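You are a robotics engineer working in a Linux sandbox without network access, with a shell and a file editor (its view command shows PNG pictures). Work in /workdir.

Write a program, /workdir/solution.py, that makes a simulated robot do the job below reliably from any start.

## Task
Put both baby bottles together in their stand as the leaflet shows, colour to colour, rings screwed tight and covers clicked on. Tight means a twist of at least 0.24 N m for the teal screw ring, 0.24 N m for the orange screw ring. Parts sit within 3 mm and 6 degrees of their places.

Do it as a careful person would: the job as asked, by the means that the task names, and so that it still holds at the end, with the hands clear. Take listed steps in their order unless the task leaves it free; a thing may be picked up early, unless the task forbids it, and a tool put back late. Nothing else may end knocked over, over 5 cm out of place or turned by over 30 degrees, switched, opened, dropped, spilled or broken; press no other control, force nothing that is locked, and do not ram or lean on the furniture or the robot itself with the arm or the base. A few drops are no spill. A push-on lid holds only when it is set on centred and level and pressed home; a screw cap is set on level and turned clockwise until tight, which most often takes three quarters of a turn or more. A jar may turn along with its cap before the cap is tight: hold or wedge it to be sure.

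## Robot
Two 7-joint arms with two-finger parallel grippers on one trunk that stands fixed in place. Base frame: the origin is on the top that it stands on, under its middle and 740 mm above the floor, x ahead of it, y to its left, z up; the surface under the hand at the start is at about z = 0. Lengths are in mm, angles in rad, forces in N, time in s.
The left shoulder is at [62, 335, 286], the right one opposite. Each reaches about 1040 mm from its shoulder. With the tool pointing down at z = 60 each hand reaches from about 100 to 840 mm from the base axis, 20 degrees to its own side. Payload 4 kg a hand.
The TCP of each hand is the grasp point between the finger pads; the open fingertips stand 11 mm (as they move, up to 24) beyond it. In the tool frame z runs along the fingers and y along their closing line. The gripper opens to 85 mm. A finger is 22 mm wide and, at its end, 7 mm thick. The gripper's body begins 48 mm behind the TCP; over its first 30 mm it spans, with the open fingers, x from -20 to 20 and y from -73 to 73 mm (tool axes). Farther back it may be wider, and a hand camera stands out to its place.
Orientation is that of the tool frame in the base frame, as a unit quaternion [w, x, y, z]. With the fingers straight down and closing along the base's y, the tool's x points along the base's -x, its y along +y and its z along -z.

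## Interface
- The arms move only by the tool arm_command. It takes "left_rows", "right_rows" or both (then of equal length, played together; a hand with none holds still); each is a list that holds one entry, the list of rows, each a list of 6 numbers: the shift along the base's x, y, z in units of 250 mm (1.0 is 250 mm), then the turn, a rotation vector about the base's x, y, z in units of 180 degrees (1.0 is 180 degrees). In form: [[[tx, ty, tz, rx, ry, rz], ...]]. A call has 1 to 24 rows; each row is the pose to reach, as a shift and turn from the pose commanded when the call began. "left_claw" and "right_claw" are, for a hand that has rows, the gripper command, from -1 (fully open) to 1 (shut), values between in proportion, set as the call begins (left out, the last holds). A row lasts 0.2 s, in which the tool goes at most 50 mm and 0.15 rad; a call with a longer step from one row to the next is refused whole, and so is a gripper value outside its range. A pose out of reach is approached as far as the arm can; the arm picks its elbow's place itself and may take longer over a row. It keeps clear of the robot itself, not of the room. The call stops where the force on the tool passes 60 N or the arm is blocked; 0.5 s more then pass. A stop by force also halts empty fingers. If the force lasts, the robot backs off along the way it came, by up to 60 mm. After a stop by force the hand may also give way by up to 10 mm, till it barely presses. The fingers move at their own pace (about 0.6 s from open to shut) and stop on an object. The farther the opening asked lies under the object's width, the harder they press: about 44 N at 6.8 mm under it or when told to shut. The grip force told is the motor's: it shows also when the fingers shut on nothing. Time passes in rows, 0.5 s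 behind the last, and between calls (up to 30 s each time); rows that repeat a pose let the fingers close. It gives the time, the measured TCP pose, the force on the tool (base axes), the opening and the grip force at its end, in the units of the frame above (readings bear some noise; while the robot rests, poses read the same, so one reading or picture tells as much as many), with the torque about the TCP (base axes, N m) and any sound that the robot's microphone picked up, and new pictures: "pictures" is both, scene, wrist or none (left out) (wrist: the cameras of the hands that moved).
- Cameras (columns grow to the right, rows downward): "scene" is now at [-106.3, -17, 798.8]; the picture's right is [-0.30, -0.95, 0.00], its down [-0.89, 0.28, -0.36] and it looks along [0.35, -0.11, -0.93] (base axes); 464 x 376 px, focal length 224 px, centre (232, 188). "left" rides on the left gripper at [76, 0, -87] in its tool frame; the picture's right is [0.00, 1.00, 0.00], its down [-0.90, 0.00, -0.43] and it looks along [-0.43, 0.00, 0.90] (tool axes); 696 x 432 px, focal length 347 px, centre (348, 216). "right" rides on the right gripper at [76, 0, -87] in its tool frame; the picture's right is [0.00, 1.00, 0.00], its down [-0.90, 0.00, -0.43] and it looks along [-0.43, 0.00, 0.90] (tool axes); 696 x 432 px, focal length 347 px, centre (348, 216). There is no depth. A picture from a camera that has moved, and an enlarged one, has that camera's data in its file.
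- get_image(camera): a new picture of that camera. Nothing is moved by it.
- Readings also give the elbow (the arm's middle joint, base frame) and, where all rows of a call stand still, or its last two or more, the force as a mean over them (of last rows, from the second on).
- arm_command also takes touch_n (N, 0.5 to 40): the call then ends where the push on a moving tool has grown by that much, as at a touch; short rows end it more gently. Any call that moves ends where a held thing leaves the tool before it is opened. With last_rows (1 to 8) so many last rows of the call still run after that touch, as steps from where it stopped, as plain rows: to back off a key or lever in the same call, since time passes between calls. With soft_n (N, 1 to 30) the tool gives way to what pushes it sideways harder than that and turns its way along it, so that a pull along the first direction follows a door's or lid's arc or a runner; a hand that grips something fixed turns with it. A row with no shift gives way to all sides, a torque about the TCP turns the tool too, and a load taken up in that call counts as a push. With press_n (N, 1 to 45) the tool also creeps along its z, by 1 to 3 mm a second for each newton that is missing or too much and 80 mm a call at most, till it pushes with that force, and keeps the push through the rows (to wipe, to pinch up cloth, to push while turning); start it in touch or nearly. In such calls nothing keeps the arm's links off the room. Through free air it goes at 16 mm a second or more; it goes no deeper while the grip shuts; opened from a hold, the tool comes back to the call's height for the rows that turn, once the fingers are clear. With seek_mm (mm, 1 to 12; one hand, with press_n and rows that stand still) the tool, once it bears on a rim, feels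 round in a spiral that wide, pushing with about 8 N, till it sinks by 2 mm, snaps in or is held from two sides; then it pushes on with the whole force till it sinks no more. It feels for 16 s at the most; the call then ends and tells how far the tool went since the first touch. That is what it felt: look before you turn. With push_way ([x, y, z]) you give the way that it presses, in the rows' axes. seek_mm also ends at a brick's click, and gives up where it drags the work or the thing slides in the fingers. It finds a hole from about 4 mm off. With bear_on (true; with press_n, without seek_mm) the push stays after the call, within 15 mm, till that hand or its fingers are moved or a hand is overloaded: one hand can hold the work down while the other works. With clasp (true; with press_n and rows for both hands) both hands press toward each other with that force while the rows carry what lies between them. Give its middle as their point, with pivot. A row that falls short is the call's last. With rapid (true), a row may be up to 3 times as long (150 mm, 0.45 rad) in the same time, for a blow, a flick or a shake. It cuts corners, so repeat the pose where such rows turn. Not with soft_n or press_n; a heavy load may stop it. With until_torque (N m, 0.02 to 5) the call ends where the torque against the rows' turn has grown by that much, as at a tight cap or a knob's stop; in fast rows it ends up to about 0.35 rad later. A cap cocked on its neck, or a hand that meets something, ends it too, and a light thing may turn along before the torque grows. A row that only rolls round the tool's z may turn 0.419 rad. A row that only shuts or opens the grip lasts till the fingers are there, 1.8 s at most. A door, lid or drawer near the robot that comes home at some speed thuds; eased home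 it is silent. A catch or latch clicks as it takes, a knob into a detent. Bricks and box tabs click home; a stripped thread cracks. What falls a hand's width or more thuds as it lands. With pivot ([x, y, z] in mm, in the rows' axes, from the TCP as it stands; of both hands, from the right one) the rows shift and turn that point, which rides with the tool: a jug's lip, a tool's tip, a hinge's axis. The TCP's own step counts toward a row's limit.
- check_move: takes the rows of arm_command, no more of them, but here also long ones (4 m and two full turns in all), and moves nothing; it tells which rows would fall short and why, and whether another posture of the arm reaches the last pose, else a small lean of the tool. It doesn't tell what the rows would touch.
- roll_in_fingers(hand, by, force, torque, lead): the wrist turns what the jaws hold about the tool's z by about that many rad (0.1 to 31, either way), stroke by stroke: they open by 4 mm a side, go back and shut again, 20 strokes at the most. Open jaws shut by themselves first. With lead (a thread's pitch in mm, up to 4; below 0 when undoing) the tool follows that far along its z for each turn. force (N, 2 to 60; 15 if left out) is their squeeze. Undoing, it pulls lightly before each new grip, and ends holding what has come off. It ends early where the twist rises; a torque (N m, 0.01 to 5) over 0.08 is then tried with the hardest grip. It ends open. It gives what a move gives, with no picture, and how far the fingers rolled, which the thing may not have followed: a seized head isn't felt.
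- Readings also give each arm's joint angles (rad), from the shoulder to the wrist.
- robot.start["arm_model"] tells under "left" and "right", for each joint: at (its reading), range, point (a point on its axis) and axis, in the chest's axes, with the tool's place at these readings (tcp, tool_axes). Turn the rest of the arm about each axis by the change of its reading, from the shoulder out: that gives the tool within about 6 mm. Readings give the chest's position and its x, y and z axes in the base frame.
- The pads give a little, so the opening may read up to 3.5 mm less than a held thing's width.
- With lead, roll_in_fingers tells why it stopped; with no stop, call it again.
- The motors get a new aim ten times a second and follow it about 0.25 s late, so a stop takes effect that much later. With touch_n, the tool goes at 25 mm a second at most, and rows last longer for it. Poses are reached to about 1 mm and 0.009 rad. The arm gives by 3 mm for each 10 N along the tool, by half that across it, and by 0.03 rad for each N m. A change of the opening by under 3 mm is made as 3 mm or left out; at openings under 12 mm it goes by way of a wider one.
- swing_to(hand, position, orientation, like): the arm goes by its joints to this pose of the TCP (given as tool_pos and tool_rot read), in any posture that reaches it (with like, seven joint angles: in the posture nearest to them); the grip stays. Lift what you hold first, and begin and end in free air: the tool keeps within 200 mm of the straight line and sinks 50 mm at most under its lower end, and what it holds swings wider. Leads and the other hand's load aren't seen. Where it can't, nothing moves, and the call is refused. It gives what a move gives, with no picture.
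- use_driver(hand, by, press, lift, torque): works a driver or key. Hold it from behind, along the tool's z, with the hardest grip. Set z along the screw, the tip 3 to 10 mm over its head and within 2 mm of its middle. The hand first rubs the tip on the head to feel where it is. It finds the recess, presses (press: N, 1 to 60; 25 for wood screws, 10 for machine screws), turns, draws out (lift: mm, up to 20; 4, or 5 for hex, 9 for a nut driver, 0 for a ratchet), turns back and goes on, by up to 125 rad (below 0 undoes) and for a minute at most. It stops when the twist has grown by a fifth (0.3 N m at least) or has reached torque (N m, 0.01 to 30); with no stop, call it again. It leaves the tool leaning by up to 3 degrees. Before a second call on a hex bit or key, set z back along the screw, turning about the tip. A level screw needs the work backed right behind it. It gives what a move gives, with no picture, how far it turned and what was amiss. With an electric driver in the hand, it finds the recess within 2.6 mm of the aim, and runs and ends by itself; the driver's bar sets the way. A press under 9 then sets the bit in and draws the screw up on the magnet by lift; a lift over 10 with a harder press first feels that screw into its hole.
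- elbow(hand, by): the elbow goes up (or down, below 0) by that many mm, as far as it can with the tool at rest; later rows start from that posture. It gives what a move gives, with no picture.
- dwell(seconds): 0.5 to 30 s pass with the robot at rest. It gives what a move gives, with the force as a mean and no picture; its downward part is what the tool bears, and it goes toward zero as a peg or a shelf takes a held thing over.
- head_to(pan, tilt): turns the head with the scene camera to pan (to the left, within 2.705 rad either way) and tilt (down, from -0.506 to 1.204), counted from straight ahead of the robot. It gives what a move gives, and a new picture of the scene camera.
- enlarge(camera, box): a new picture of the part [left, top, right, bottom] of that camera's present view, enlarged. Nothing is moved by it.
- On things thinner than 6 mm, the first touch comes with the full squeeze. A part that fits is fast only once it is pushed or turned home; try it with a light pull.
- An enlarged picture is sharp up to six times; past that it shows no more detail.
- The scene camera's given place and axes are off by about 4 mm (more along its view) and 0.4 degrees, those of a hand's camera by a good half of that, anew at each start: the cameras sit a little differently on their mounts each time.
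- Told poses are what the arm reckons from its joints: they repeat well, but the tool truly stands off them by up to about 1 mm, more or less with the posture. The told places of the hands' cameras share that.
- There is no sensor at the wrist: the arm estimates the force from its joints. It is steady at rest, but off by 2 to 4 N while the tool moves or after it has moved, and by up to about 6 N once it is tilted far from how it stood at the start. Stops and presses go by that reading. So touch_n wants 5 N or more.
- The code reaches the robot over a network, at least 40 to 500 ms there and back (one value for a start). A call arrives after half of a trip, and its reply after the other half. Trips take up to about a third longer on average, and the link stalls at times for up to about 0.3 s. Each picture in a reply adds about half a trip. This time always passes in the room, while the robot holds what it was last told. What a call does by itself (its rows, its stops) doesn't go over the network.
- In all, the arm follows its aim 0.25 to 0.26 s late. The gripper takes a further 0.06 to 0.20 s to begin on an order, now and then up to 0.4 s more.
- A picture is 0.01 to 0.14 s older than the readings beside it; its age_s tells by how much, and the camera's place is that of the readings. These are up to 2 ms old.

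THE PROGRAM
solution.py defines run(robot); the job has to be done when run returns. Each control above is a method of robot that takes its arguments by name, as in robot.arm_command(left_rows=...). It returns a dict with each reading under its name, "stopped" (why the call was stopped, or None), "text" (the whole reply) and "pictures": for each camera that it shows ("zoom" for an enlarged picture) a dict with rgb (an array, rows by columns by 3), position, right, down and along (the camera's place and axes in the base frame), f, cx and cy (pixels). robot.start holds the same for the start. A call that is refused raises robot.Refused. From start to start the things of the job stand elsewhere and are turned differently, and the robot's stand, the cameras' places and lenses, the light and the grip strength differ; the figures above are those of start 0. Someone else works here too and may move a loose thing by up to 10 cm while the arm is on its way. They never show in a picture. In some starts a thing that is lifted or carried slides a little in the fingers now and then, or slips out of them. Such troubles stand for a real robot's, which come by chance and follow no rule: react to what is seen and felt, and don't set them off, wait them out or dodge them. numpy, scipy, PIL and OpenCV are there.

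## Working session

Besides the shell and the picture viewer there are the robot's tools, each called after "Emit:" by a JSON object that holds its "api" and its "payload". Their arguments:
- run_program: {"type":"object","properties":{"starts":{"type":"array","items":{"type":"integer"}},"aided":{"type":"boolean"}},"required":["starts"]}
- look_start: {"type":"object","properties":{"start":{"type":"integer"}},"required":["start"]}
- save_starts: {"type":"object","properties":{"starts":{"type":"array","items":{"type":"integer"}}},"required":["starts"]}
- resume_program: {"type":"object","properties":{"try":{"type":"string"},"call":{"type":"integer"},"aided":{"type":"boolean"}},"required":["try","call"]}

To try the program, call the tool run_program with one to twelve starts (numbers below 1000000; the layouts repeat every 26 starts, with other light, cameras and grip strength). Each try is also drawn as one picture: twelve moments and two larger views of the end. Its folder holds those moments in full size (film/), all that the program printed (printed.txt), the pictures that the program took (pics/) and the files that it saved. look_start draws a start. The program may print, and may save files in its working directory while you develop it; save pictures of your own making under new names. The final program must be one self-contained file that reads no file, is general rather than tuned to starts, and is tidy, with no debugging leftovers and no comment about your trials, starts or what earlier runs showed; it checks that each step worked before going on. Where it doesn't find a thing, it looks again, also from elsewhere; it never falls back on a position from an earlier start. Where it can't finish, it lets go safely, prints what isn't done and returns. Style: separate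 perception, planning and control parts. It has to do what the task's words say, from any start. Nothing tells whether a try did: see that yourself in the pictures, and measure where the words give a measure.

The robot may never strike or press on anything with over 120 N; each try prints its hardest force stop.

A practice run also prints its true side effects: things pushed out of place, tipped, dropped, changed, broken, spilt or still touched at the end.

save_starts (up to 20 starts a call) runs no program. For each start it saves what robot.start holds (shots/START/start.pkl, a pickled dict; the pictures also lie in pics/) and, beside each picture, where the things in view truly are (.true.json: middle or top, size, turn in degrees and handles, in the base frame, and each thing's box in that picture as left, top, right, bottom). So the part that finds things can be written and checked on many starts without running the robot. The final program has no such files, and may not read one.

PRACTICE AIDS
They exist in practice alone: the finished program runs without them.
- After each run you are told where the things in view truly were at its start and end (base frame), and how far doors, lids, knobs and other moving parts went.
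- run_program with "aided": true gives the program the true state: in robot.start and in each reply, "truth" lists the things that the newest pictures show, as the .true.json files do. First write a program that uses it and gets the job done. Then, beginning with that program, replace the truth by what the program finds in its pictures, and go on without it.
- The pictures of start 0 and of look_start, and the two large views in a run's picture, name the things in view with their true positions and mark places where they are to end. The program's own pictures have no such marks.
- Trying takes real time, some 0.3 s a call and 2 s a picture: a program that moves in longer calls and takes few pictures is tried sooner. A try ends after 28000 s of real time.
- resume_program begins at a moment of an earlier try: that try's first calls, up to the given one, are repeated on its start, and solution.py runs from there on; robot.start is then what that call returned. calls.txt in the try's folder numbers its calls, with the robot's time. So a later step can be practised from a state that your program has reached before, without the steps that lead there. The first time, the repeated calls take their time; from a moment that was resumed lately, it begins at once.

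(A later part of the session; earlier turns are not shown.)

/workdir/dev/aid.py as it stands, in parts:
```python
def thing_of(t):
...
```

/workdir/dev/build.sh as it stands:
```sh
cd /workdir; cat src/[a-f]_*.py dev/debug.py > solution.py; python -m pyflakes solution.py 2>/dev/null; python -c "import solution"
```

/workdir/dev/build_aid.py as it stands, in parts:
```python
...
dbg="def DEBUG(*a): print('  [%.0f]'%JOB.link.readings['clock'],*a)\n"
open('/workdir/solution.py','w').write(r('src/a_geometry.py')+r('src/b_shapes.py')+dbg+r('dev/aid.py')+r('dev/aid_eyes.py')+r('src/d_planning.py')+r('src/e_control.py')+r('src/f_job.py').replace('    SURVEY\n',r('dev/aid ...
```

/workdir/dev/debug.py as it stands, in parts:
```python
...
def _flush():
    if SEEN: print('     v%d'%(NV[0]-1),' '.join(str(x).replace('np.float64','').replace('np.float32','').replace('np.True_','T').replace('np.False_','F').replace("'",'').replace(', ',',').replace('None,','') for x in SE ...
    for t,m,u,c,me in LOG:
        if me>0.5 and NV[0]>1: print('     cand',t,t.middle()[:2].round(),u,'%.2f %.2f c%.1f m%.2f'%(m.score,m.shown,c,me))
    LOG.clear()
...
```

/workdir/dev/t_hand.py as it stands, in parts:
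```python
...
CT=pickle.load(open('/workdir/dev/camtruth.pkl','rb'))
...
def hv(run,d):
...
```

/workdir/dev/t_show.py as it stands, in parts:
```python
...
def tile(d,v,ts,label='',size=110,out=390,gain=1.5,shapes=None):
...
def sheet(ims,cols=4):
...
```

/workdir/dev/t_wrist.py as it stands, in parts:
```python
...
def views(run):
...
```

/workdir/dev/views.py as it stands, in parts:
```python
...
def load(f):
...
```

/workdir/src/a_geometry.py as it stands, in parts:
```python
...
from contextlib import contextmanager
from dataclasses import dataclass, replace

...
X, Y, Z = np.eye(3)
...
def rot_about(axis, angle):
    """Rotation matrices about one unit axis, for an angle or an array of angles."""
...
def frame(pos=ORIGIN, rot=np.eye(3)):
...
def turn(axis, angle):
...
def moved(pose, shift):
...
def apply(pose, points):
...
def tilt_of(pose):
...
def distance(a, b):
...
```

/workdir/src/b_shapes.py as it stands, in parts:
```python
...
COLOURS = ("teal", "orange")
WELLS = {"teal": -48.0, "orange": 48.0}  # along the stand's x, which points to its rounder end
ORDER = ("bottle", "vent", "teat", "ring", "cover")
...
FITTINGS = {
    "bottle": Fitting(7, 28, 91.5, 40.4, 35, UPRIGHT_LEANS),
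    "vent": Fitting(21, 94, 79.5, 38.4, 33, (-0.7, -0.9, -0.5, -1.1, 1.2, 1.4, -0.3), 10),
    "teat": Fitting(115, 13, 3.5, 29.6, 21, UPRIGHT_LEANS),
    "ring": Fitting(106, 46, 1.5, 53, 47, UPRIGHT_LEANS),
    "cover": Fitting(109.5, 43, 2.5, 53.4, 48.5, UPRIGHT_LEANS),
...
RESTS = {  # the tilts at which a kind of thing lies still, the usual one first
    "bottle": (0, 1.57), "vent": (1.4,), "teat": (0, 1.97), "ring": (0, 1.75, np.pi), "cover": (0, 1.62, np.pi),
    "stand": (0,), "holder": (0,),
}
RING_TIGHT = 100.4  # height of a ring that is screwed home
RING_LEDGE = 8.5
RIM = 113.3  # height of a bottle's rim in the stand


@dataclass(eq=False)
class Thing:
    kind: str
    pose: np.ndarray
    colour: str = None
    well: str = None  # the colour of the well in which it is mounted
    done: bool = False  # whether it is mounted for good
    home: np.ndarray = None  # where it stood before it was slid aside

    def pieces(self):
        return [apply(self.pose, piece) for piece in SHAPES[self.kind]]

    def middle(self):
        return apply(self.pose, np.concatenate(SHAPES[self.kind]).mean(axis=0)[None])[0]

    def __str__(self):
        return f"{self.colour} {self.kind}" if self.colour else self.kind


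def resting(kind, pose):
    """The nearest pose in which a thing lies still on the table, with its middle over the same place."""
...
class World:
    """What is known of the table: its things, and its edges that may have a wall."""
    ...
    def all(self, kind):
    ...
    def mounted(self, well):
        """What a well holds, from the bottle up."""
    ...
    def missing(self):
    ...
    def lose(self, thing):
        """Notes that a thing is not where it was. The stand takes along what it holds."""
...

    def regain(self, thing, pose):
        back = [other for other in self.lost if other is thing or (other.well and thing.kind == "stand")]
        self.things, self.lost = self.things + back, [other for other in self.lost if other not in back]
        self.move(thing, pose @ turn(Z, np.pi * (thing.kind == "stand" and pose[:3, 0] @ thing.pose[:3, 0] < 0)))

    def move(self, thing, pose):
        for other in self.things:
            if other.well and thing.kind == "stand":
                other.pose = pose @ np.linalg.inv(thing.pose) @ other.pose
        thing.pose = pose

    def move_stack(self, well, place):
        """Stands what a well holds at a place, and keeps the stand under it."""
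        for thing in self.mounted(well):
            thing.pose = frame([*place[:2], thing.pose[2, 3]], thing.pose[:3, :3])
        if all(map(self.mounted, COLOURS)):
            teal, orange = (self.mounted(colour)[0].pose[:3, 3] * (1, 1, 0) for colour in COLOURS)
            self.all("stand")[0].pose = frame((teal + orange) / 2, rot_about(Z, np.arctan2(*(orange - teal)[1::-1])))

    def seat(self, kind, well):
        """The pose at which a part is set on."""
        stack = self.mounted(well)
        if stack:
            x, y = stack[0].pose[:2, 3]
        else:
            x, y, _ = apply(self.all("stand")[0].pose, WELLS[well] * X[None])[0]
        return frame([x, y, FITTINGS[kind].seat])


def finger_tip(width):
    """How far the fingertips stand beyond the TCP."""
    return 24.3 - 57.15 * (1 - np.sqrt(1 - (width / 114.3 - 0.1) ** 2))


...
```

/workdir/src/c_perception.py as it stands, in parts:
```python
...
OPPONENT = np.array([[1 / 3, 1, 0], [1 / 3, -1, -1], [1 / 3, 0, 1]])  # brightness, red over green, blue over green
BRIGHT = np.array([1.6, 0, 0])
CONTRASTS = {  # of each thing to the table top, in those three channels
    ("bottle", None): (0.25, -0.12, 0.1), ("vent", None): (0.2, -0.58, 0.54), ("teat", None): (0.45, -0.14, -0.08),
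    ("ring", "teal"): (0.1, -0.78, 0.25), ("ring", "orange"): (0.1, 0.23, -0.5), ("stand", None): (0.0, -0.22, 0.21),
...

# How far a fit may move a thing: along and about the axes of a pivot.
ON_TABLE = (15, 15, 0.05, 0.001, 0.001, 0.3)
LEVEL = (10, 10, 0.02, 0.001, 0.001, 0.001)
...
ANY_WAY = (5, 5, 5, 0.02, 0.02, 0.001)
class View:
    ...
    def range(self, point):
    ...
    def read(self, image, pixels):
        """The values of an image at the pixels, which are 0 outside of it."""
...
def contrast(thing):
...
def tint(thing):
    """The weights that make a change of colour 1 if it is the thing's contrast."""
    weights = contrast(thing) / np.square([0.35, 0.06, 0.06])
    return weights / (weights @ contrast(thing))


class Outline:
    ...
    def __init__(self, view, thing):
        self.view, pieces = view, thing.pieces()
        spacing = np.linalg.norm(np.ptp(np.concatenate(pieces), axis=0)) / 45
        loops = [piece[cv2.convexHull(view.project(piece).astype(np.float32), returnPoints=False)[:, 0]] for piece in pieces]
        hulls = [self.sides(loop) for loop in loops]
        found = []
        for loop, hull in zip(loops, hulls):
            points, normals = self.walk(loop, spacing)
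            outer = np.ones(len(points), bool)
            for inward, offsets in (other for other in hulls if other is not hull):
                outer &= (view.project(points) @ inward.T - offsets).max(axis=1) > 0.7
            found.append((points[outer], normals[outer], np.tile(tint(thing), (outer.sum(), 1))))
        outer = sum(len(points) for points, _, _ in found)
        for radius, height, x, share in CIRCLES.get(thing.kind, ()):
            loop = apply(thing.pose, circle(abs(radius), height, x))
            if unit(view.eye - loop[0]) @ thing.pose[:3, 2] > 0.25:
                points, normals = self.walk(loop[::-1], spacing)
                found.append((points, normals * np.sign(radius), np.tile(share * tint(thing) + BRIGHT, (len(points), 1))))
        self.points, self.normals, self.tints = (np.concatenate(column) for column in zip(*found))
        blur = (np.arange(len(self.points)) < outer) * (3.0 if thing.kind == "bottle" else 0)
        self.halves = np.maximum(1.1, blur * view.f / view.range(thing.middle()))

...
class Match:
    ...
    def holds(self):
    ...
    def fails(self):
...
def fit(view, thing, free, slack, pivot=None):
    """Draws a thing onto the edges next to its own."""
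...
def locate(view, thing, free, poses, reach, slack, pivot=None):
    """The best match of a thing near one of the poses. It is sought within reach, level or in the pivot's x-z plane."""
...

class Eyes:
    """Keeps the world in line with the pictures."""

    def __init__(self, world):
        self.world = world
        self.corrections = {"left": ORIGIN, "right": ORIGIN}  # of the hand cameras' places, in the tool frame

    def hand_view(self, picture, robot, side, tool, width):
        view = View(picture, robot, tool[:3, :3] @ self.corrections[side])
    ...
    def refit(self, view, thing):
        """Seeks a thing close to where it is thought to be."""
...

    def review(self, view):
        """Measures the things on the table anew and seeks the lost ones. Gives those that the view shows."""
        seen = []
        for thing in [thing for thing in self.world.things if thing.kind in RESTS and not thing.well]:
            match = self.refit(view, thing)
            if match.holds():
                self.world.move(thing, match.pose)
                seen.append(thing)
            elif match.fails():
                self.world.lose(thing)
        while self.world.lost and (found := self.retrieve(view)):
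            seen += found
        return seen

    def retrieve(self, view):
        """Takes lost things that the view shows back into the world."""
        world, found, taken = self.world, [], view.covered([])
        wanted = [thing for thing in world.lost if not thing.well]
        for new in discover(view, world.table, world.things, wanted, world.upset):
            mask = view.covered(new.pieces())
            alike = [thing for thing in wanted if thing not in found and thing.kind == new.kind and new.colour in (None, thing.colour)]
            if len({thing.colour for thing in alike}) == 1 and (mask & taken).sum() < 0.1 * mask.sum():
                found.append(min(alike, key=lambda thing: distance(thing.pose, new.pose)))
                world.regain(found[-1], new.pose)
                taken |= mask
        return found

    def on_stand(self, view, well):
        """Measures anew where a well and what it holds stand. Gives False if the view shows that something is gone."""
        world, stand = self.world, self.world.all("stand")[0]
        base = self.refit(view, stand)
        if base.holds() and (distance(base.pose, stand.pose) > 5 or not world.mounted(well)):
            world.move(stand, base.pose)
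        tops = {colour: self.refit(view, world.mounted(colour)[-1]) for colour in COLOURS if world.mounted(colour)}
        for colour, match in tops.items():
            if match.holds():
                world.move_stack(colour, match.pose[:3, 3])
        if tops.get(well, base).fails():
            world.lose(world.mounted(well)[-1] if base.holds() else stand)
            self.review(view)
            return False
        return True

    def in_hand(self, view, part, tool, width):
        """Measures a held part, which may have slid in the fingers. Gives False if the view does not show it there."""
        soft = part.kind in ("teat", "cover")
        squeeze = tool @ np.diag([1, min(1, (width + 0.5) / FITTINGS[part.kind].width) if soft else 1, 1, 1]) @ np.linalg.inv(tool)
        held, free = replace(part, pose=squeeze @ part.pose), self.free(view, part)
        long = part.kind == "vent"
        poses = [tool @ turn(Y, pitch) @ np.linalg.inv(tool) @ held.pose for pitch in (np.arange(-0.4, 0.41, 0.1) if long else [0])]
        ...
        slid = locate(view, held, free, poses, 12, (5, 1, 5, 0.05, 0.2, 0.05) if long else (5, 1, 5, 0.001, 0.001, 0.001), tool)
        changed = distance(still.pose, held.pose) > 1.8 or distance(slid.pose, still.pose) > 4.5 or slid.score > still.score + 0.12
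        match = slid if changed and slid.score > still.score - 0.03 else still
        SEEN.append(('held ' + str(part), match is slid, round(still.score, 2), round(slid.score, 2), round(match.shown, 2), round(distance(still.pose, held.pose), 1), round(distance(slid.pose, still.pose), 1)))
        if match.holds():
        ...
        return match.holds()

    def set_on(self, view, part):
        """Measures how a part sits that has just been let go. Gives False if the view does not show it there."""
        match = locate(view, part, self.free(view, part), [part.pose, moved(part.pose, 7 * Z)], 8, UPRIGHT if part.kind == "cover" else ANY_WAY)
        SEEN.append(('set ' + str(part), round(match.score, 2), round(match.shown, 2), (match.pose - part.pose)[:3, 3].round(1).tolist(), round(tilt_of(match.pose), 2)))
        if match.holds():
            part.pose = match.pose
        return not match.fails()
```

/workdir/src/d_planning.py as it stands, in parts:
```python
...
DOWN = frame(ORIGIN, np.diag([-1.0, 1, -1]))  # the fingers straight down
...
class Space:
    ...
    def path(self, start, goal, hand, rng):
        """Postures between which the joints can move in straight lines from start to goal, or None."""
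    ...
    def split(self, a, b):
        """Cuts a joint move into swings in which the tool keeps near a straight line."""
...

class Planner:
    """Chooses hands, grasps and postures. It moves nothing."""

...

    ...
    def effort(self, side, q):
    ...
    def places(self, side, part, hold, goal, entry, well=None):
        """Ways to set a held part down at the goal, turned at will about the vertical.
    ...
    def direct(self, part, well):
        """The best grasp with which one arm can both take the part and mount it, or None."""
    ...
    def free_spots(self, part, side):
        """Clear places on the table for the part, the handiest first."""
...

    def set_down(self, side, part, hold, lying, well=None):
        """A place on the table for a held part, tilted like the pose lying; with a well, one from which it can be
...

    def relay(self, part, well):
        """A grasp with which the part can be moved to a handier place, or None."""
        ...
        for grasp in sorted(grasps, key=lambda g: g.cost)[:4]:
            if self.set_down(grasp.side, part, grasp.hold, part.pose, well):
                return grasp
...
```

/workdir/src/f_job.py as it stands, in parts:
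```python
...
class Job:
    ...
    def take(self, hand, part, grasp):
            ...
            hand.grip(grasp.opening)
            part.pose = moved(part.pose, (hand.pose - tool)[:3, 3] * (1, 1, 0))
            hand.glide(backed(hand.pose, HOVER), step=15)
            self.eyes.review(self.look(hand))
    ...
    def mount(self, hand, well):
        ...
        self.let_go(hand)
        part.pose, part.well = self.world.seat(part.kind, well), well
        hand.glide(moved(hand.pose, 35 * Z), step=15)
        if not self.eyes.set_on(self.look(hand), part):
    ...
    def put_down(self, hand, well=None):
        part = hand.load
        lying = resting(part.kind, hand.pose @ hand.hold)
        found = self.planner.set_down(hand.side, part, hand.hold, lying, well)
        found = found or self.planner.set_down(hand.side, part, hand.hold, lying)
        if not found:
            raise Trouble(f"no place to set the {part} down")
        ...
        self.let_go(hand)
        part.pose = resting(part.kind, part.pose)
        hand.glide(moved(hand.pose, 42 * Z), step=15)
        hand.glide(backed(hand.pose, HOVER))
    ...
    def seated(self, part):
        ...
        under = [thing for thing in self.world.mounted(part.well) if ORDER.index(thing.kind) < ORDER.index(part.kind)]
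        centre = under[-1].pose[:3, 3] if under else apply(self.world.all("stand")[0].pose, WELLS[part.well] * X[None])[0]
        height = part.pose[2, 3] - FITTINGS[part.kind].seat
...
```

```bash
cd /workdir; python dev/views.py 027_start3 4 0.56 17 22 23 24 25 30 31 32 36 38 39 43; cat > dev/tr.py <<'E'
import sys; sys.path.insert(0,'/workdir/dev')
from views import load
import numpy as np
np.set_printoptions(precision=1,suppress=True,linewidth=200)
run=sys.argv[1]; keys=sys.argv[2].split(',')
H={'vent':106,'teat':35.7,'ring':20.4,'cover':47,'bottle':106.3,'stand':34,'holder':66}
for k in sys.argv[3:]:
    d=load(f'/workdir/runs/{run}/view{int(k):03d}.pkl'); out=[]
    B=[(a,p) for a,b,c,p in d['things']]+([(d['load'][0],d['tool']@d['hold'])] if d.get('load') else [])
    for t in d['truth']:
        for key in keys:
            if (key if key!='bottle' else 'star') in t['name']:
                c=np.array(t['centre']); e=min(((p[:3,3]+p[:3,2]*H[key]/2-c) for a,p in B if a==key),key=np.linalg.norm,default=None)
                out.append(f"{t['name'][:9]} {c} t{t['tilt']} err{e}")
    print(k,d['where'],d['tool'][:3,3].round() if 'tool' in d else '',' | '.join(out))
E
python dev/tr.py 027_start3 bottle,vent 17 22 23 24 25 30 31 32 36 38 39 43
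```

```text
17 recover [ 594. -172.  243.] teal star [657. -60.  61.] t0 err[-0.2  0.4  1.2] | vent tube [337. -57.  12.] t80 err[ 0.6 -1.9  0.4] | orange st [ 593. -172.   53.] t0 err[  1.1   0.4 128.8] | vent tube [ 720. -227.   12.] t80 err[0.6 1.2 0.4]
22 mount [562. -53. 230.] teal star [657. -60.  61.] t0 err[-0.1 -0.3  1.1] | vent tube [337. -57.  12.] t80 err[-0.6 -2.   0.4] | orange st [561. -53. 169.] t1 err[ 0.5 -0.   0.7] | vent tube [ 720. -227.   12.] t80 err[0.8 1.2 0.4]
23 lower [562. -53. 161.] teal star [657. -60.  61.] t0 err[-0.1  0.9  1.1] | vent tube [337. -57.  12.] t80 err[-0.6 -2.   0.4] | orange st [562. -53.  92.] t1 err[-0.9  0.6  8.3] | vent tube [ 720. -227.   12.] t80 err[0.8 1.2 0.4]
24 lower [562. -52. 153.] teal star [657. -60.  61.] t0 err[0.3 0.7 1.1] | vent tube [337. -57.  12.] t80 err[-0.6 -2.   0.4] | orange st [562. -52.  84.] t0 err[-0.6 -0.9 -0.1] | vent tube [ 720. -227.   12.] t80 err[0.8 1.2 0.4]
25 mount [563. -52. 164.] teal star [657. -60.  61.] t0 err[-0.   0.9  1.1] | vent tube [337. -57.  12.] t80 err[-0.6 -2.   0.4] | orange st [562. -52.  61.] t0 err[ 0.  -0.3 -0.9] | vent tube [ 720. -227.   12.] t80 err[0.8 1.2 0.4]
30 lower [653. -58. 233.] teal star [657. -60.  61.] t0 err[-1.4 -0.2  1.1] | vent tube [337. -57.  12.] t80 err[-0.6 -2.   0.4] | orange st [562. -52.  61.] t0 err[2.3 2.2 2.6] | vent tube [658. -61. 180.] t0 err[-0.8 -0.3  0.3]
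31 lower [652. -58. 150.] teal star [657. -60.  61.] t0 err[-1.2 -0.2  1.1] | vent tube [337. -57.  12.] t80 err[-0.6 -2.   0.4] | orange st [562. -52.  61.] t0 err[2.3 2.2 2.6] | vent tube [658. -61.  98.] t0 err[-1.2 -0.  -0.2]
32 mount [650. -57. 173.] teal star [657. -60.  61.] t0 err[-2.7  0.6  1.1] | vent tube [337. -57.  12.] t80 err[-0.6 -2.   0.4] | orange st [562. -52.  61.] t0 err[-1.   3.3  2.6] | vent tube [657. -60.  75.] t0 err[-2.  -0.2 -1. ]
36 mount [536.  -1. 284.] teal star [657. -60.  61.] t0 err[-2.7  0.6  1.1] | vent tube [540.  -7. 233.] t1 err[-0.5 -0.7  0.1] | orange st [562. -52.  61.] t0 err[-1.   3.3  2.6] | vent tube [657. -60.  75.] t0 err[ 1.4 -0.8 -1.8]
38 lower [559. -40. 149.] teal star [657. -60.  61.] t0 err[-1.4  1.4  1.1] | vent tube [562. -47.  98.] t1 err[-0.7  1.1 -0.6] | orange st [562. -52.  61.] t0 err[-1.2  4.2  2.6] | vent tube [657. -60.  75.] t0 err[ 0.3  0.1 -1.8]
39 mount [557. -37. 174.] teal star [657. -60.  61.] t0 err[0.2 0.4 1.1] | vent tube [563. -52.  75.] t0 err[-2.8  9.2 -1. ] | orange st [562. -52.  61.] t0 err[-2.6  7.5  2.6] | vent tube [657. -60.  75.] t0 err[ 2.  -1.  -1.8]
43 mount [533.  -8. 285.] teal star [657. -60.  61.] t0 err[-0.2  1.   1.1] | vent tube [535. -13. 234.] t1 err[ 0.7 -0.9 -0.7] | orange st [535. -13. 220.] t1 err[  22.9  -42.4 -156.4] | vent tube [657. -60.  75.] t0 err[ 1.7 -0.2 -1.8]
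```

View /workdir/view/v.png

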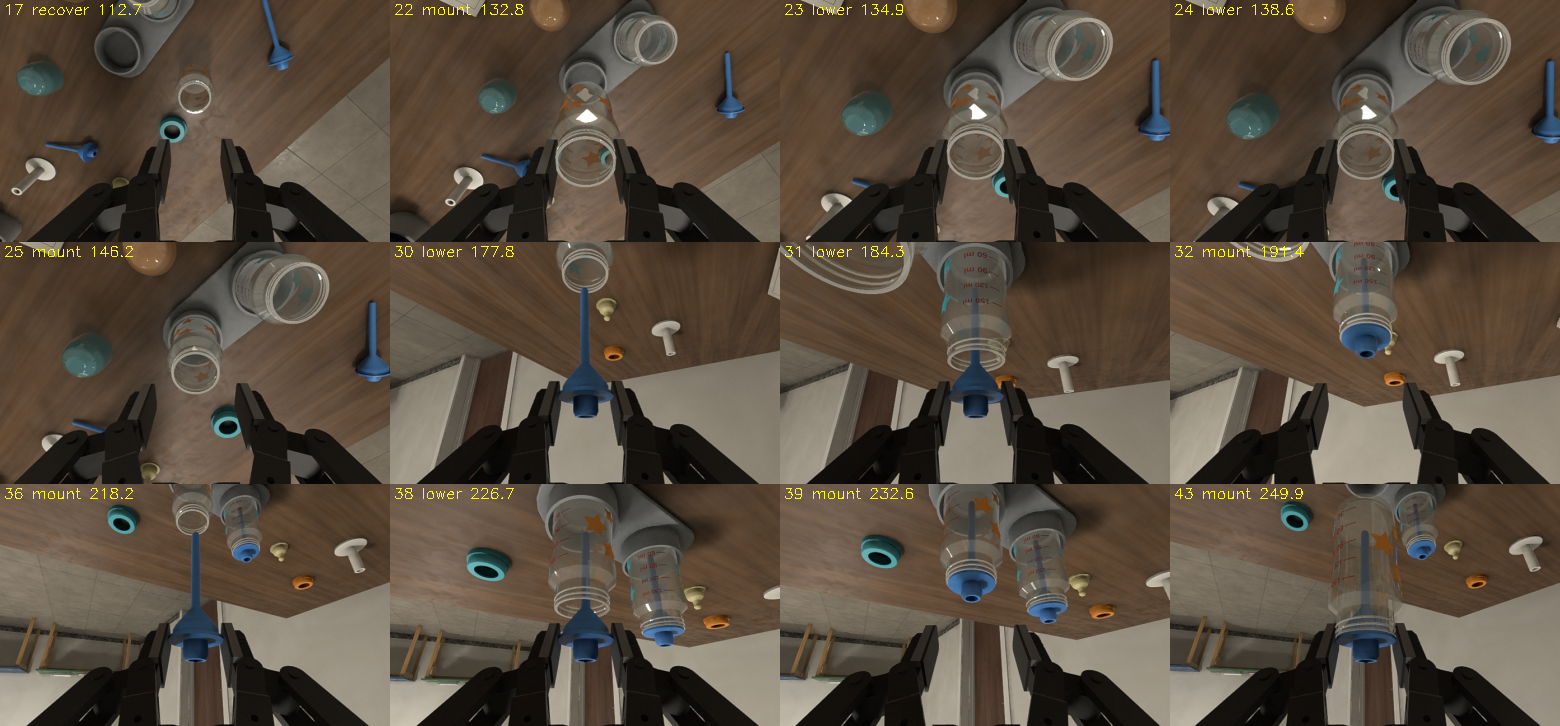

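```bash
cd /workdir
cd dev; cat > t_tmp.py <<'E'
from t_hand import *
ims=[]
for run in RUNS[:4]:
    for d in views(run):
        if not d['load'] or (run,d['side']) not in CT or d['where'] not in('take','mount'): continue
        kind,col=d['load']; tool=d['tool']; t=Thing(kind,tool@d['hold'],col)
        if kind=='vent' and d['width']<30: continue
        mid=apply(t.pose,H[kind]/2*Z[None])[0]; c=min((np.array(r['centre']) for r in d['truth'] if thing_of(r).kind==kind),key=lambda c:np.linalg.norm(c-mid))
        true=moved(t.pose,(c-mid)*(np.linalg.norm(c-mid)>1.5))
        v=hv(run,d); e=Eyes(World()); SEEN.clear(); p=Thing(kind,true,col)
        ok=e.in_hand(v,p,tool,d['width']); err=(p.pose-true)[:3,3]
        if np.linalg.norm(err)>3.8 or not ok:
            ims.append(tile(d,v,[Thing(kind,true,col),p],f'{run[4:]} {d["n"]} w{d["width"]:.0f} {SEEN[0][2]:.2f} {SEEN[0][3]:.2f} e{np.linalg.norm(err):.0f}',size=105 if kind!='teat' else 75,out=310))
print(len(ims)); sheet(ims[:15],5)
E
OMP_NUM_THREADS=1 python t_tmp.py
```

```text
13
```

View /workdir/view/v.png

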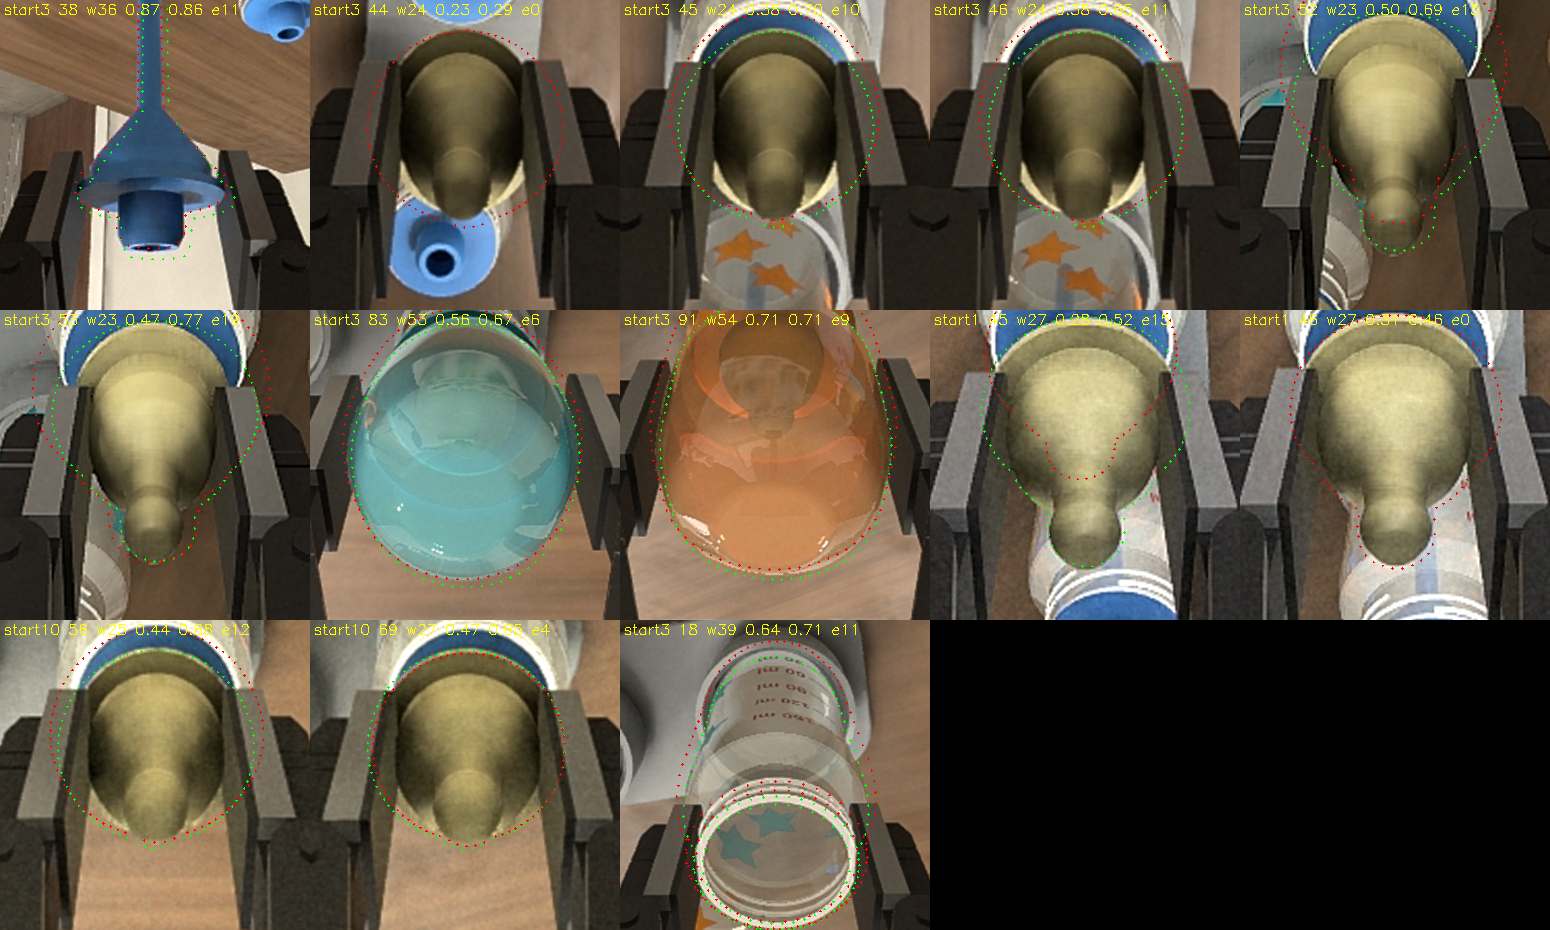

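```bash
cd /workdir; python - <<'E'
p='src/c_perception.py'; s=open(p).read()
s=s.replace('''    weights = contrast(thing) / np.square([0.35, 0.06, 0.06])
''','''    weights = np.array(GREENNESS) if thing.kind == "teat" else contrast(thing) / np.square([0.35, 0.06, 0.06])
''')
s=s.replace('''BRIGHT = np.array([1.6, 0, 0])
''','''BRIGHT = np.array([1.6, 0, 0])
GREENNESS = (0.03, -1, -1)  # sets a teat off from wood, grey and blue alike, also in the shade
''')
s=s.replace('''changed = distance(still.pose, held.pose) > 1.8 or distance(slid.pose, still.pose) > 4.5 or slid.score > still.score + 0.12
        match = slid if changed and slid.score > still.score - 0.03 else still''','''match = slid if slid.score > still.score + (0.0 if distance(still.pose, held.pose) > 2 else 0.1) else still''')
s=s.replace('soft = part.kind in ("teat", "cover")','soft = part.kind in SOFT')
open(p,'w').write(s)
E
cd dev; sed -i 's/^rng=/SOFT=sys.argv[1].split(","); import offline; offline.SOFT=SOFT\nrng=/; s/        if kind==.vent. and d/        if len(sys.argv)>2 and kind not in sys.argv[2]: continue\n&/' t_slide.py; (OMP_NUM_THREADS=1 python t_slide.py teat,cover > /tmp/a.txt & OMP_NUM_THREADS=1 python t_slide.py none teat,cover > /tmp/b.txt; wait); cat /tmp/a.txt; echo; cat /tmp/b.txt
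```

```text
('bottle', 0) 20 lat [0.8  1.57 1.67] z [0.   1.19 2.03] ok 1.00 slid 0.15 still [0.52 0.68 0.91] slid [0.63 0.7 ]
('bottle', 4) 20 lat [0.67 1.55 7.94] z [0.99 2.15 7.74] ok 1.00 slid 1.00 still [0.22 0.45 0.81] slid [0.62 0.7 ]
('bottle', 8) 20 lat [ 0.68  2.22 18.64] z [0.99 2.71 9.55] ok 1.00 slid 1.00 still [0.15 0.3  0.7 ] slid [0.62 0.7 ]
('cover', 0) 8 lat [1.09 2.6  4.69] z [0.93 3.3  4.31] ok 1.00 slid 0.50 still [0.56 0.64 0.87] slid [0.63 0.72]
('cover', 4) 8 lat [1.31 5.66 7.92] z [2.86 3.87 4.31] ok 1.00 slid 0.88 still [0.19 0.53 0.63] slid [0.63 0.72]
('cover', 8) 8 lat [1.31 5.93 7.92] z [2.79 4.07 4.97] ok 1.00 slid 0.88 still [0.18 0.33 0.65] slid [0.64 0.72]
('ring', 0) 28 lat [1.01 1.98 2.18] z [0.01 0.42 1.41] ok 1.00 slid 0.04 still [0.61 0.88 0.99] slid [0.66 0.89]
('ring', 4) 28 lat [1.05 1.9  2.29] z [0.71 1.38 1.75] ok 1.00 slid 0.93 still [0.15 0.65 0.95] slid [0.66 0.89]
('ring', 8) 28 lat [1.01 1.67 2.07] z [0.63 1.14 1.7 ] ok 1.00 slid 1.00 still [0.06 0.28 0.92] slid [0.66 0.89]
('teat', 0) 28 lat [0.75 1.11 1.37] z [0.01 0.86 4.6 ] ok 1.00 slid 0.11 still [0.67 0.95 1.  ] slid [0.86 0.97]
('teat', 4) 28 lat [0.92 1.53 2.59] z [1.22 3.43 4.61] ok 1.00 slid 0.86 still [0.21 0.85 1.  ] slid [0.86 0.97]
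('teat', 8) 28 lat [0.85 1.41 1.63] z [1.12 2.88 4.61] ok 1.00 slid 1.00 still [0.04 0.19 0.72] slid [0.86 0.97]
('vent', 0) 8 lat [1.43 1.88 2.06] z [1.15 2.54 3.08] ok 1.00 slid 0.38 still [0.59 0.85 0.96] slid [0.63 0.91]
('vent', 4) 8 lat [1.81 2.83 2.85] z [2.22 3.06 3.08] ok 1.00 slid 0.62 still [0.51 0.74 1.  ] slid [0.63 0.91]
('vent', 8) 8 lat [1.89 6.21 6.67] z [2.3  4.22 4.36] ok 1.00 slid 0.62 still [0.26 0.56 0.86] slid [0.63 0.91]

('cover', 0) 8 lat [1.28 5.29 6.68] z [ 3.47  6.25 10.8 ] ok 1.00 slid 0.88 still [0.44 0.57 0.74] slid [0.63 0.69]
('cover', 4) 8 lat [1.28 5.64 7.87] z [3.35 3.89 4.3 ] ok 1.00 slid 0.75 still [0.17 0.53 0.94] slid [0.63 0.69]
('cover', 8) 8 lat [1.28 5.21 6.46] z [ 3.67  6.16 10.49] ok 1.00 slid 1.00 still [0.21 0.24 0.81] slid [0.63 0.67]
('teat', 0) 28 lat [1.34 2.53 4.  ] z [1.32 8.18 9.98] ok 1.00 slid 0.50 still [0.42 0.75 0.95] slid [0.61 0.88]
('teat', 4) 28 lat [2.27 3.09 4.33] z [3.7  8.16 9.99] ok 1.00 slid 0.96 still [0.16 0.56 0.96] slid [0.6  0.88]
('teat', 8) 28 lat [2.28 3.72 4.67] z [4.09 8.11 9.91] ok 1.00 slid 1.00 still [0.04 0.23 0.82] slid [0.61 0.88]
```

```bash
cd /workdir; python - <<'E'
def edit(p,*pairs):
    s=open(p).read()
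    for a,b in pairs:
        if isinstance(a,tuple):
            i=s.index(a[0]); j=s.index(a[1],i) if a[1] else len(s); s=s[:i]+b+s[j:]
        else:
            assert s.count(a)==1,(p,a,s.count(a)); s=s.replace(a,b)
    open(p,'w').write(s)
open('dev/ed.py','w').write('''def edit(p,*pairs):
    p='/workdir/'+p; s=open(p).read()
    for a,b in pairs:
        if isinstance(a,tuple):
            i=s.index(a[0]); j=s.index(a[1],i) if a[1] else len(s); s=s[:i]+b+s[j:]
        else:
            assert s.count(a)==1,(p,a,s.count(a)); s=s.replace(a,b)
    open(p,'w').write(s)
''')
edit('src/a_geometry.py',('import dataclass, replace','import dataclass, field, replace'))
edit('src/b_shapes.py',
('''    home: np.ndarray = None  # where it stood before it was slid aside
''','''    home: np.ndarray = None  # where it stood before it was slid aside
    doubt: np.ndarray = field(default_factory=lambda: UNKNOWN)  # the covariance of its place on the table
'''),
('''RIM = 113.3  # height of a bottle's rim in the stand
''','''RIM = 113.3  # height of a bottle's rim in the stand
UNKNOWN = 30.0**2 * np.eye(2)
'''),
(('    def regain(self','    def seat(self'),'''    def regain(self, thing, pose):
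        back = [other for other in self.lost if other is thing or (other.well and thing.kind == "stand")]
        self.things, self.lost = self.things + back, [other for other in self.lost if other not in back]
        thing.doubt = UNKNOWN
        self.move(thing, pose @ turn(Z, np.pi * (thing.kind == "stand" and pose[:3, 0] @ thing.pose[:3, 0] < 0)))

    def well_place(self, well):
        return apply(self.all("stand")[0].pose, WELLS[well] * X[None])[0]

    def move(self, thing, pose):
        """Notes a loose thing's new pose. What the stand holds goes along if the wells have left it."""
        thing.pose = pose
        for well in COLOURS if thing.kind == "stand" else ():
            stack = self.mounted(well)
            if stack and np.linalg.norm((stack[0].pose[:3, 3] - self.well_place(well))[:2]) > 4:
                stack[0].doubt = thing.doubt
                self.shift_stack(well, self.well_place(well) - stack[0].pose[:3, 3])

    def shift_stack(self, well, shift):
        for thing in self.mounted(well):
            thing.pose = moved(thing.pose, shift * (1, 1, 0))

    def follow_stacks(self):
        """Keeps the stand under its two bottles."""
        if all(map(self.mounted, COLOURS)):
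            teal, orange = (self.mounted(colour)[0].pose[:3, 3] * (1, 1, 0) for colour in COLOURS)
            self.all("stand")[0].pose = frame((teal + orange) / 2, rot_about(Z, np.arctan2(*(orange - teal)[1::-1])))

'''),
(('        stack = self.mounted(well)\n        if stack:\n            x, y = stack','\n\ndef finger_tip'),'''        stack = self.mounted(well)
        x, y, _ = stack[0].pose[:3, 3] if stack else self.well_place(well)
        return frame([x, y, FITTINGS[kind].seat])
'''))
edit('src/c_perception.py',
('soft = part.kind in SOFT','soft = part.kind in ("teat", "cover")'),
('''# How far a fit may''','''SUNK = {"bottle": 37, "vent": RIM - 1}  # the heights up to which mounted parts are inside of others

# How far a fit may'''),
('''        self.points, self.normals, self.tints = (np.concatenate(column) for column in zip(*found))
        blur = (np.arange(len(self.points)) < outer) * (3.0 if thing.kind == "bottle" else 0)
''','''        points, normals, tints = (np.concatenate(column) for column in zip(*found))
        bare = points[:, 2] > (SUNK.get(thing.kind, 0) if thing.well else -np.inf)
        self.points, self.normals, self.tints = points[bare], normals[bare], tints[bare]
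        blur = (np.flatnonzero(bare) < outer) * (3.0 if thing.kind == "bottle" else 0)
'''),
('''class Eyes:''','''def weigh(view, thing, match, doubt):
    """Weighs a match against a thing's known place and its doubt. Gives the new pose and the new doubt.

    A view tells less the farther off it is and the flatter it looks; a place far from the known one is taken as it is."""
    ray, shift = thing.middle() - view.eye, (replace(thing, pose=match.pose).middle() - thing.middle())[:2]
    spread = 0.006 * np.linalg.norm(ray) / min(1, match.shown + 0.3)
    noise = spread**2 * (np.eye(2) + np.outer(ray[:2], ray[:2]) / (ray[2]**2 + 100))
    trust = np.linalg.inv(doubt + noise)
    if shift @ trust @ shift > 16:
        return match.pose, noise
    gain = doubt @ trust
    pose = moved(match.pose, np.r_[gain @ shift - shift, 0]) if np.trace(gain) > 0.3 else thing.pose
    return pose, gain @ noise + 0.5 * np.eye(2)


class Eyes:'''),
(('    def review(self','    def retrieve'),'''    def note(self, view, thing, match):
        pose, thing.doubt = weigh(view, thing, match, thing.doubt)
        self.world.move(thing, pose)

    def review(self, view):
        """Measures the things on the table anew and seeks the lost ones. Gives those that the view shows."""
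        seen = []
        for thing in [thing for thing in self.world.things if thing.kind in RESTS and not thing.well]:
            match = self.refit(view, thing)
            if match.holds():
                self.note(view, thing, match)
                seen.append(thing)
            elif match.fails():
                self.world.lose(thing)
        while self.world.lost and (found := self.retrieve(view)):
            seen += found
        return seen

'''),
(('        base = self.refit(view, stand)','        if tops.get(well'),'''        base = self.refit(view, stand)
        if base.holds():
            self.note(view, stand, base)
        tops = {colour: self.refit(view, world.mounted(colour)[-1]) for colour in COLOURS if world.mounted(colour)}
        for colour, match in tops.items():
            bottle, top = world.mounted(colour)[0], world.mounted(colour)[-1]
            if match.holds():
                pose, bottle.doubt = weigh(view, top, match, bottle.doubt)
                world.shift_stack(colour, (pose - top.pose)[:3, 3])
                world.follow_stacks()
'''),
(('    def set_on(self',None),'''    def set_on(self, view, part):
        """Looks how a mounted part sits, and notes it if it is plainly askew. Gives False if it is not there."""
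        free = self.free(view, part)
        right = fit(view, part, free, LEVEL)
        other = locate(view, part, free, [moved(part.pose, rise * Z) for rise in (-5, 0, 7)], 8, ANY_WAY)
        SEEN.append(('set ' + str(part), round(right.score, 2), round(right.shown, 2), (right.pose - part.pose)[:3, 3].round(1).tolist(), round(other.score, 2), (other.pose - part.pose)[:3, 3].round(1).tolist(), round(tilt_of(other.pose), 2)))
        if other.holds() and other.score > right.score + 0.2 and part.kind not in SUNK:
            part.pose = other.pose
        return not (right.fails() and other.fails())
'''))
edit('src/d_planning.py',
('''class Planner:''','''def lays(kind, hold):
    """The poses at the origin in which a part so held can be laid on the table, the best first."""
    leans = np.linspace(-1.3, 1.3, 131)
    poses = turn(Y, leans) @ DOWN @ hold
    misses = [np.abs(np.arccos(np.clip(poses[:, 2, 2], -1, 1)) - rest) + 0.03 * np.abs(leans) for rest in RESTS[kind]]
    return [resting(kind, poses[np.argmin(miss)]) for miss in misses if miss.min() < 0.15]


class Planner:'''),
(('    def set_down(self','    def relay'),'''    def set_down(self, side, part, hold, well=None):
        """A place on the table for a held part; with a well, one from which it can be mounted there.

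        Gives the tool pose and the posture above it, or None."""
        for lying in lays(part.kind, hold):
            middle = replace(part, pose=lying).middle() * (1, 1, 0)
            for spot in self.free_spots(part, side)[:8]:
                goal = moved(lying, spot - middle)
                pivot = frame(np.linalg.inv(goal)[:3] @ np.r_[spot, 1])
                tools, costs, looks = self.places(side, part, hold @ pivot, goal @ pivot, 30)
                for i in np.argsort(costs + self.effort(side, looks))[:12:4]:
                    before, part.pose = part.pose, tools[i] @ hold
                    good = not well or self.direct(part, well)
                    part.pose = before
                    if good:
                        return tools[i], looks[i]
        return None

'''),
('grasp.hold, part.pose, well)','grasp.hold, well)'))
edit('src/f_job.py',
('''        lying = resting(part.kind, hand.pose @ hand.hold)
        found = self.planner.set_down(hand.side, part, hand.hold, lying, well)
        found = found or self.planner.set_down(hand.side, part, hand.hold, lying)
''','''        found = self.planner.set_down(hand.side, part, hand.hold, well) or self.planner.set_down(hand.side, part, hand.hold)
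'''),
('''        part.pose = resting(part.kind, part.pose)
''','''        part.pose, part.doubt = resting(part.kind, part.pose), UNKNOWN
'''),
('''        part.pose, part.well = self.world.seat(part.kind, well), well
''','''        part.pose, part.well, part.doubt = self.world.seat(part.kind, well), well, 1.5**2 * np.eye(2)
'''),
('''apply(self.world.all("stand")[0].pose, WELLS[part.well] * X[None])[0]''','self.world.well_place(part.well)'),
('''            part.pose = moved(part.pose, (hand.pose - tool)[:3, 3] * (1, 1, 0))
''','''            part.pose, part.doubt = moved(part.pose, (hand.pose - tool)[:3, 3] * (1, 1, 0)), UNKNOWN
'''))
E
sed -i "s/.replace('None,','') for x in SEEN if not(isinstance(x,tuple) and len(x)==5 and not x\[0\].startswith('set') and x\[3\]<0.2))); SEEN.clear()/.replace('None,','').replace('(','').replace(')','') for x in SEEN if not(isinstance(x,tuple) and len(x)==5 and x[3]<0.2))); SEEN.clear()/; s/' '.join(str(x)/' | '.join(str(x)/" dev/debug.py; grep -n "SEEN:" dev/debug.py | cut -c1-420; sh dev/build.sh
```

```text
5:    if SEEN: print('     v%d'%(NV[0]-1),' | '.join(str(x).replace('np.float64','').replace('np.float32','').replace('np.True_','T').replace('np.False_','F').replace("'",'').replace(', ',',').replace('None,','').replace('(','').replace(')','') for x in SEEN if not(isinstance(x,tuple) and len(x)==5 and x[3]<0.2))); SEEN.clear()
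```

```bash
cd /workdir; python - <<'E'
import sys; sys.path.insert(0,'dev')
from ed import edit
edit('src/c_perception.py',
('''        while self.world.lost and (found := self.retrieve(view)):
            seen += found
        return seen
''','''        while self.world.lost and (found := self.retrieve(view)):
            seen += found
        for well in COLOURS if self.world.all("stand") and self.world.upset else ():
            self.retrieve_seated(view, well)
        return seen

    def retrieve_seated(self, view, well):
        """Takes a lost part back into the world if the view shows it set on a well's bottle."""
        stack = self.world.mounted(well)
        for thing in self.world.missing():
            if (thing.kind,) == ORDER[len(stack):len(stack) + 1] and thing.colour in (None, well):
                seat = self.world.seat(thing.kind, well)
                part = replace(thing, pose=seat, well=well)
                poses = [seat] + [frame([*seat[:2, 3], RING_TIGHT])] * (thing.kind == "ring")
                match = locate(view, part, self.free(view, part), poses, 5, LEVEL)
                SEEN.append(('seated? ' + str(part), round(match.score, 2), round(match.shown, 2)))
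                if match.score > 0.7 and match.shown > 0.5 and view.range(part.middle()) < view.f:
                    self.world.regain(thing, frame([*seat[:2, 3], match.pose[2, 3]]))
                    thing.well = well
                    return
'''))
E
sh dev/build.sh; cat > dev/log.sh <<'E'
# usage: log.sh RUN [pattern] : compact log
grep -v "cand " /workdir/runs/$1/printed.txt | grep -E "${2:-^[0-9]|^  \[|^[A-Z]}" | cut -c1-${3:-220}
E
```

```text
(no output)
```

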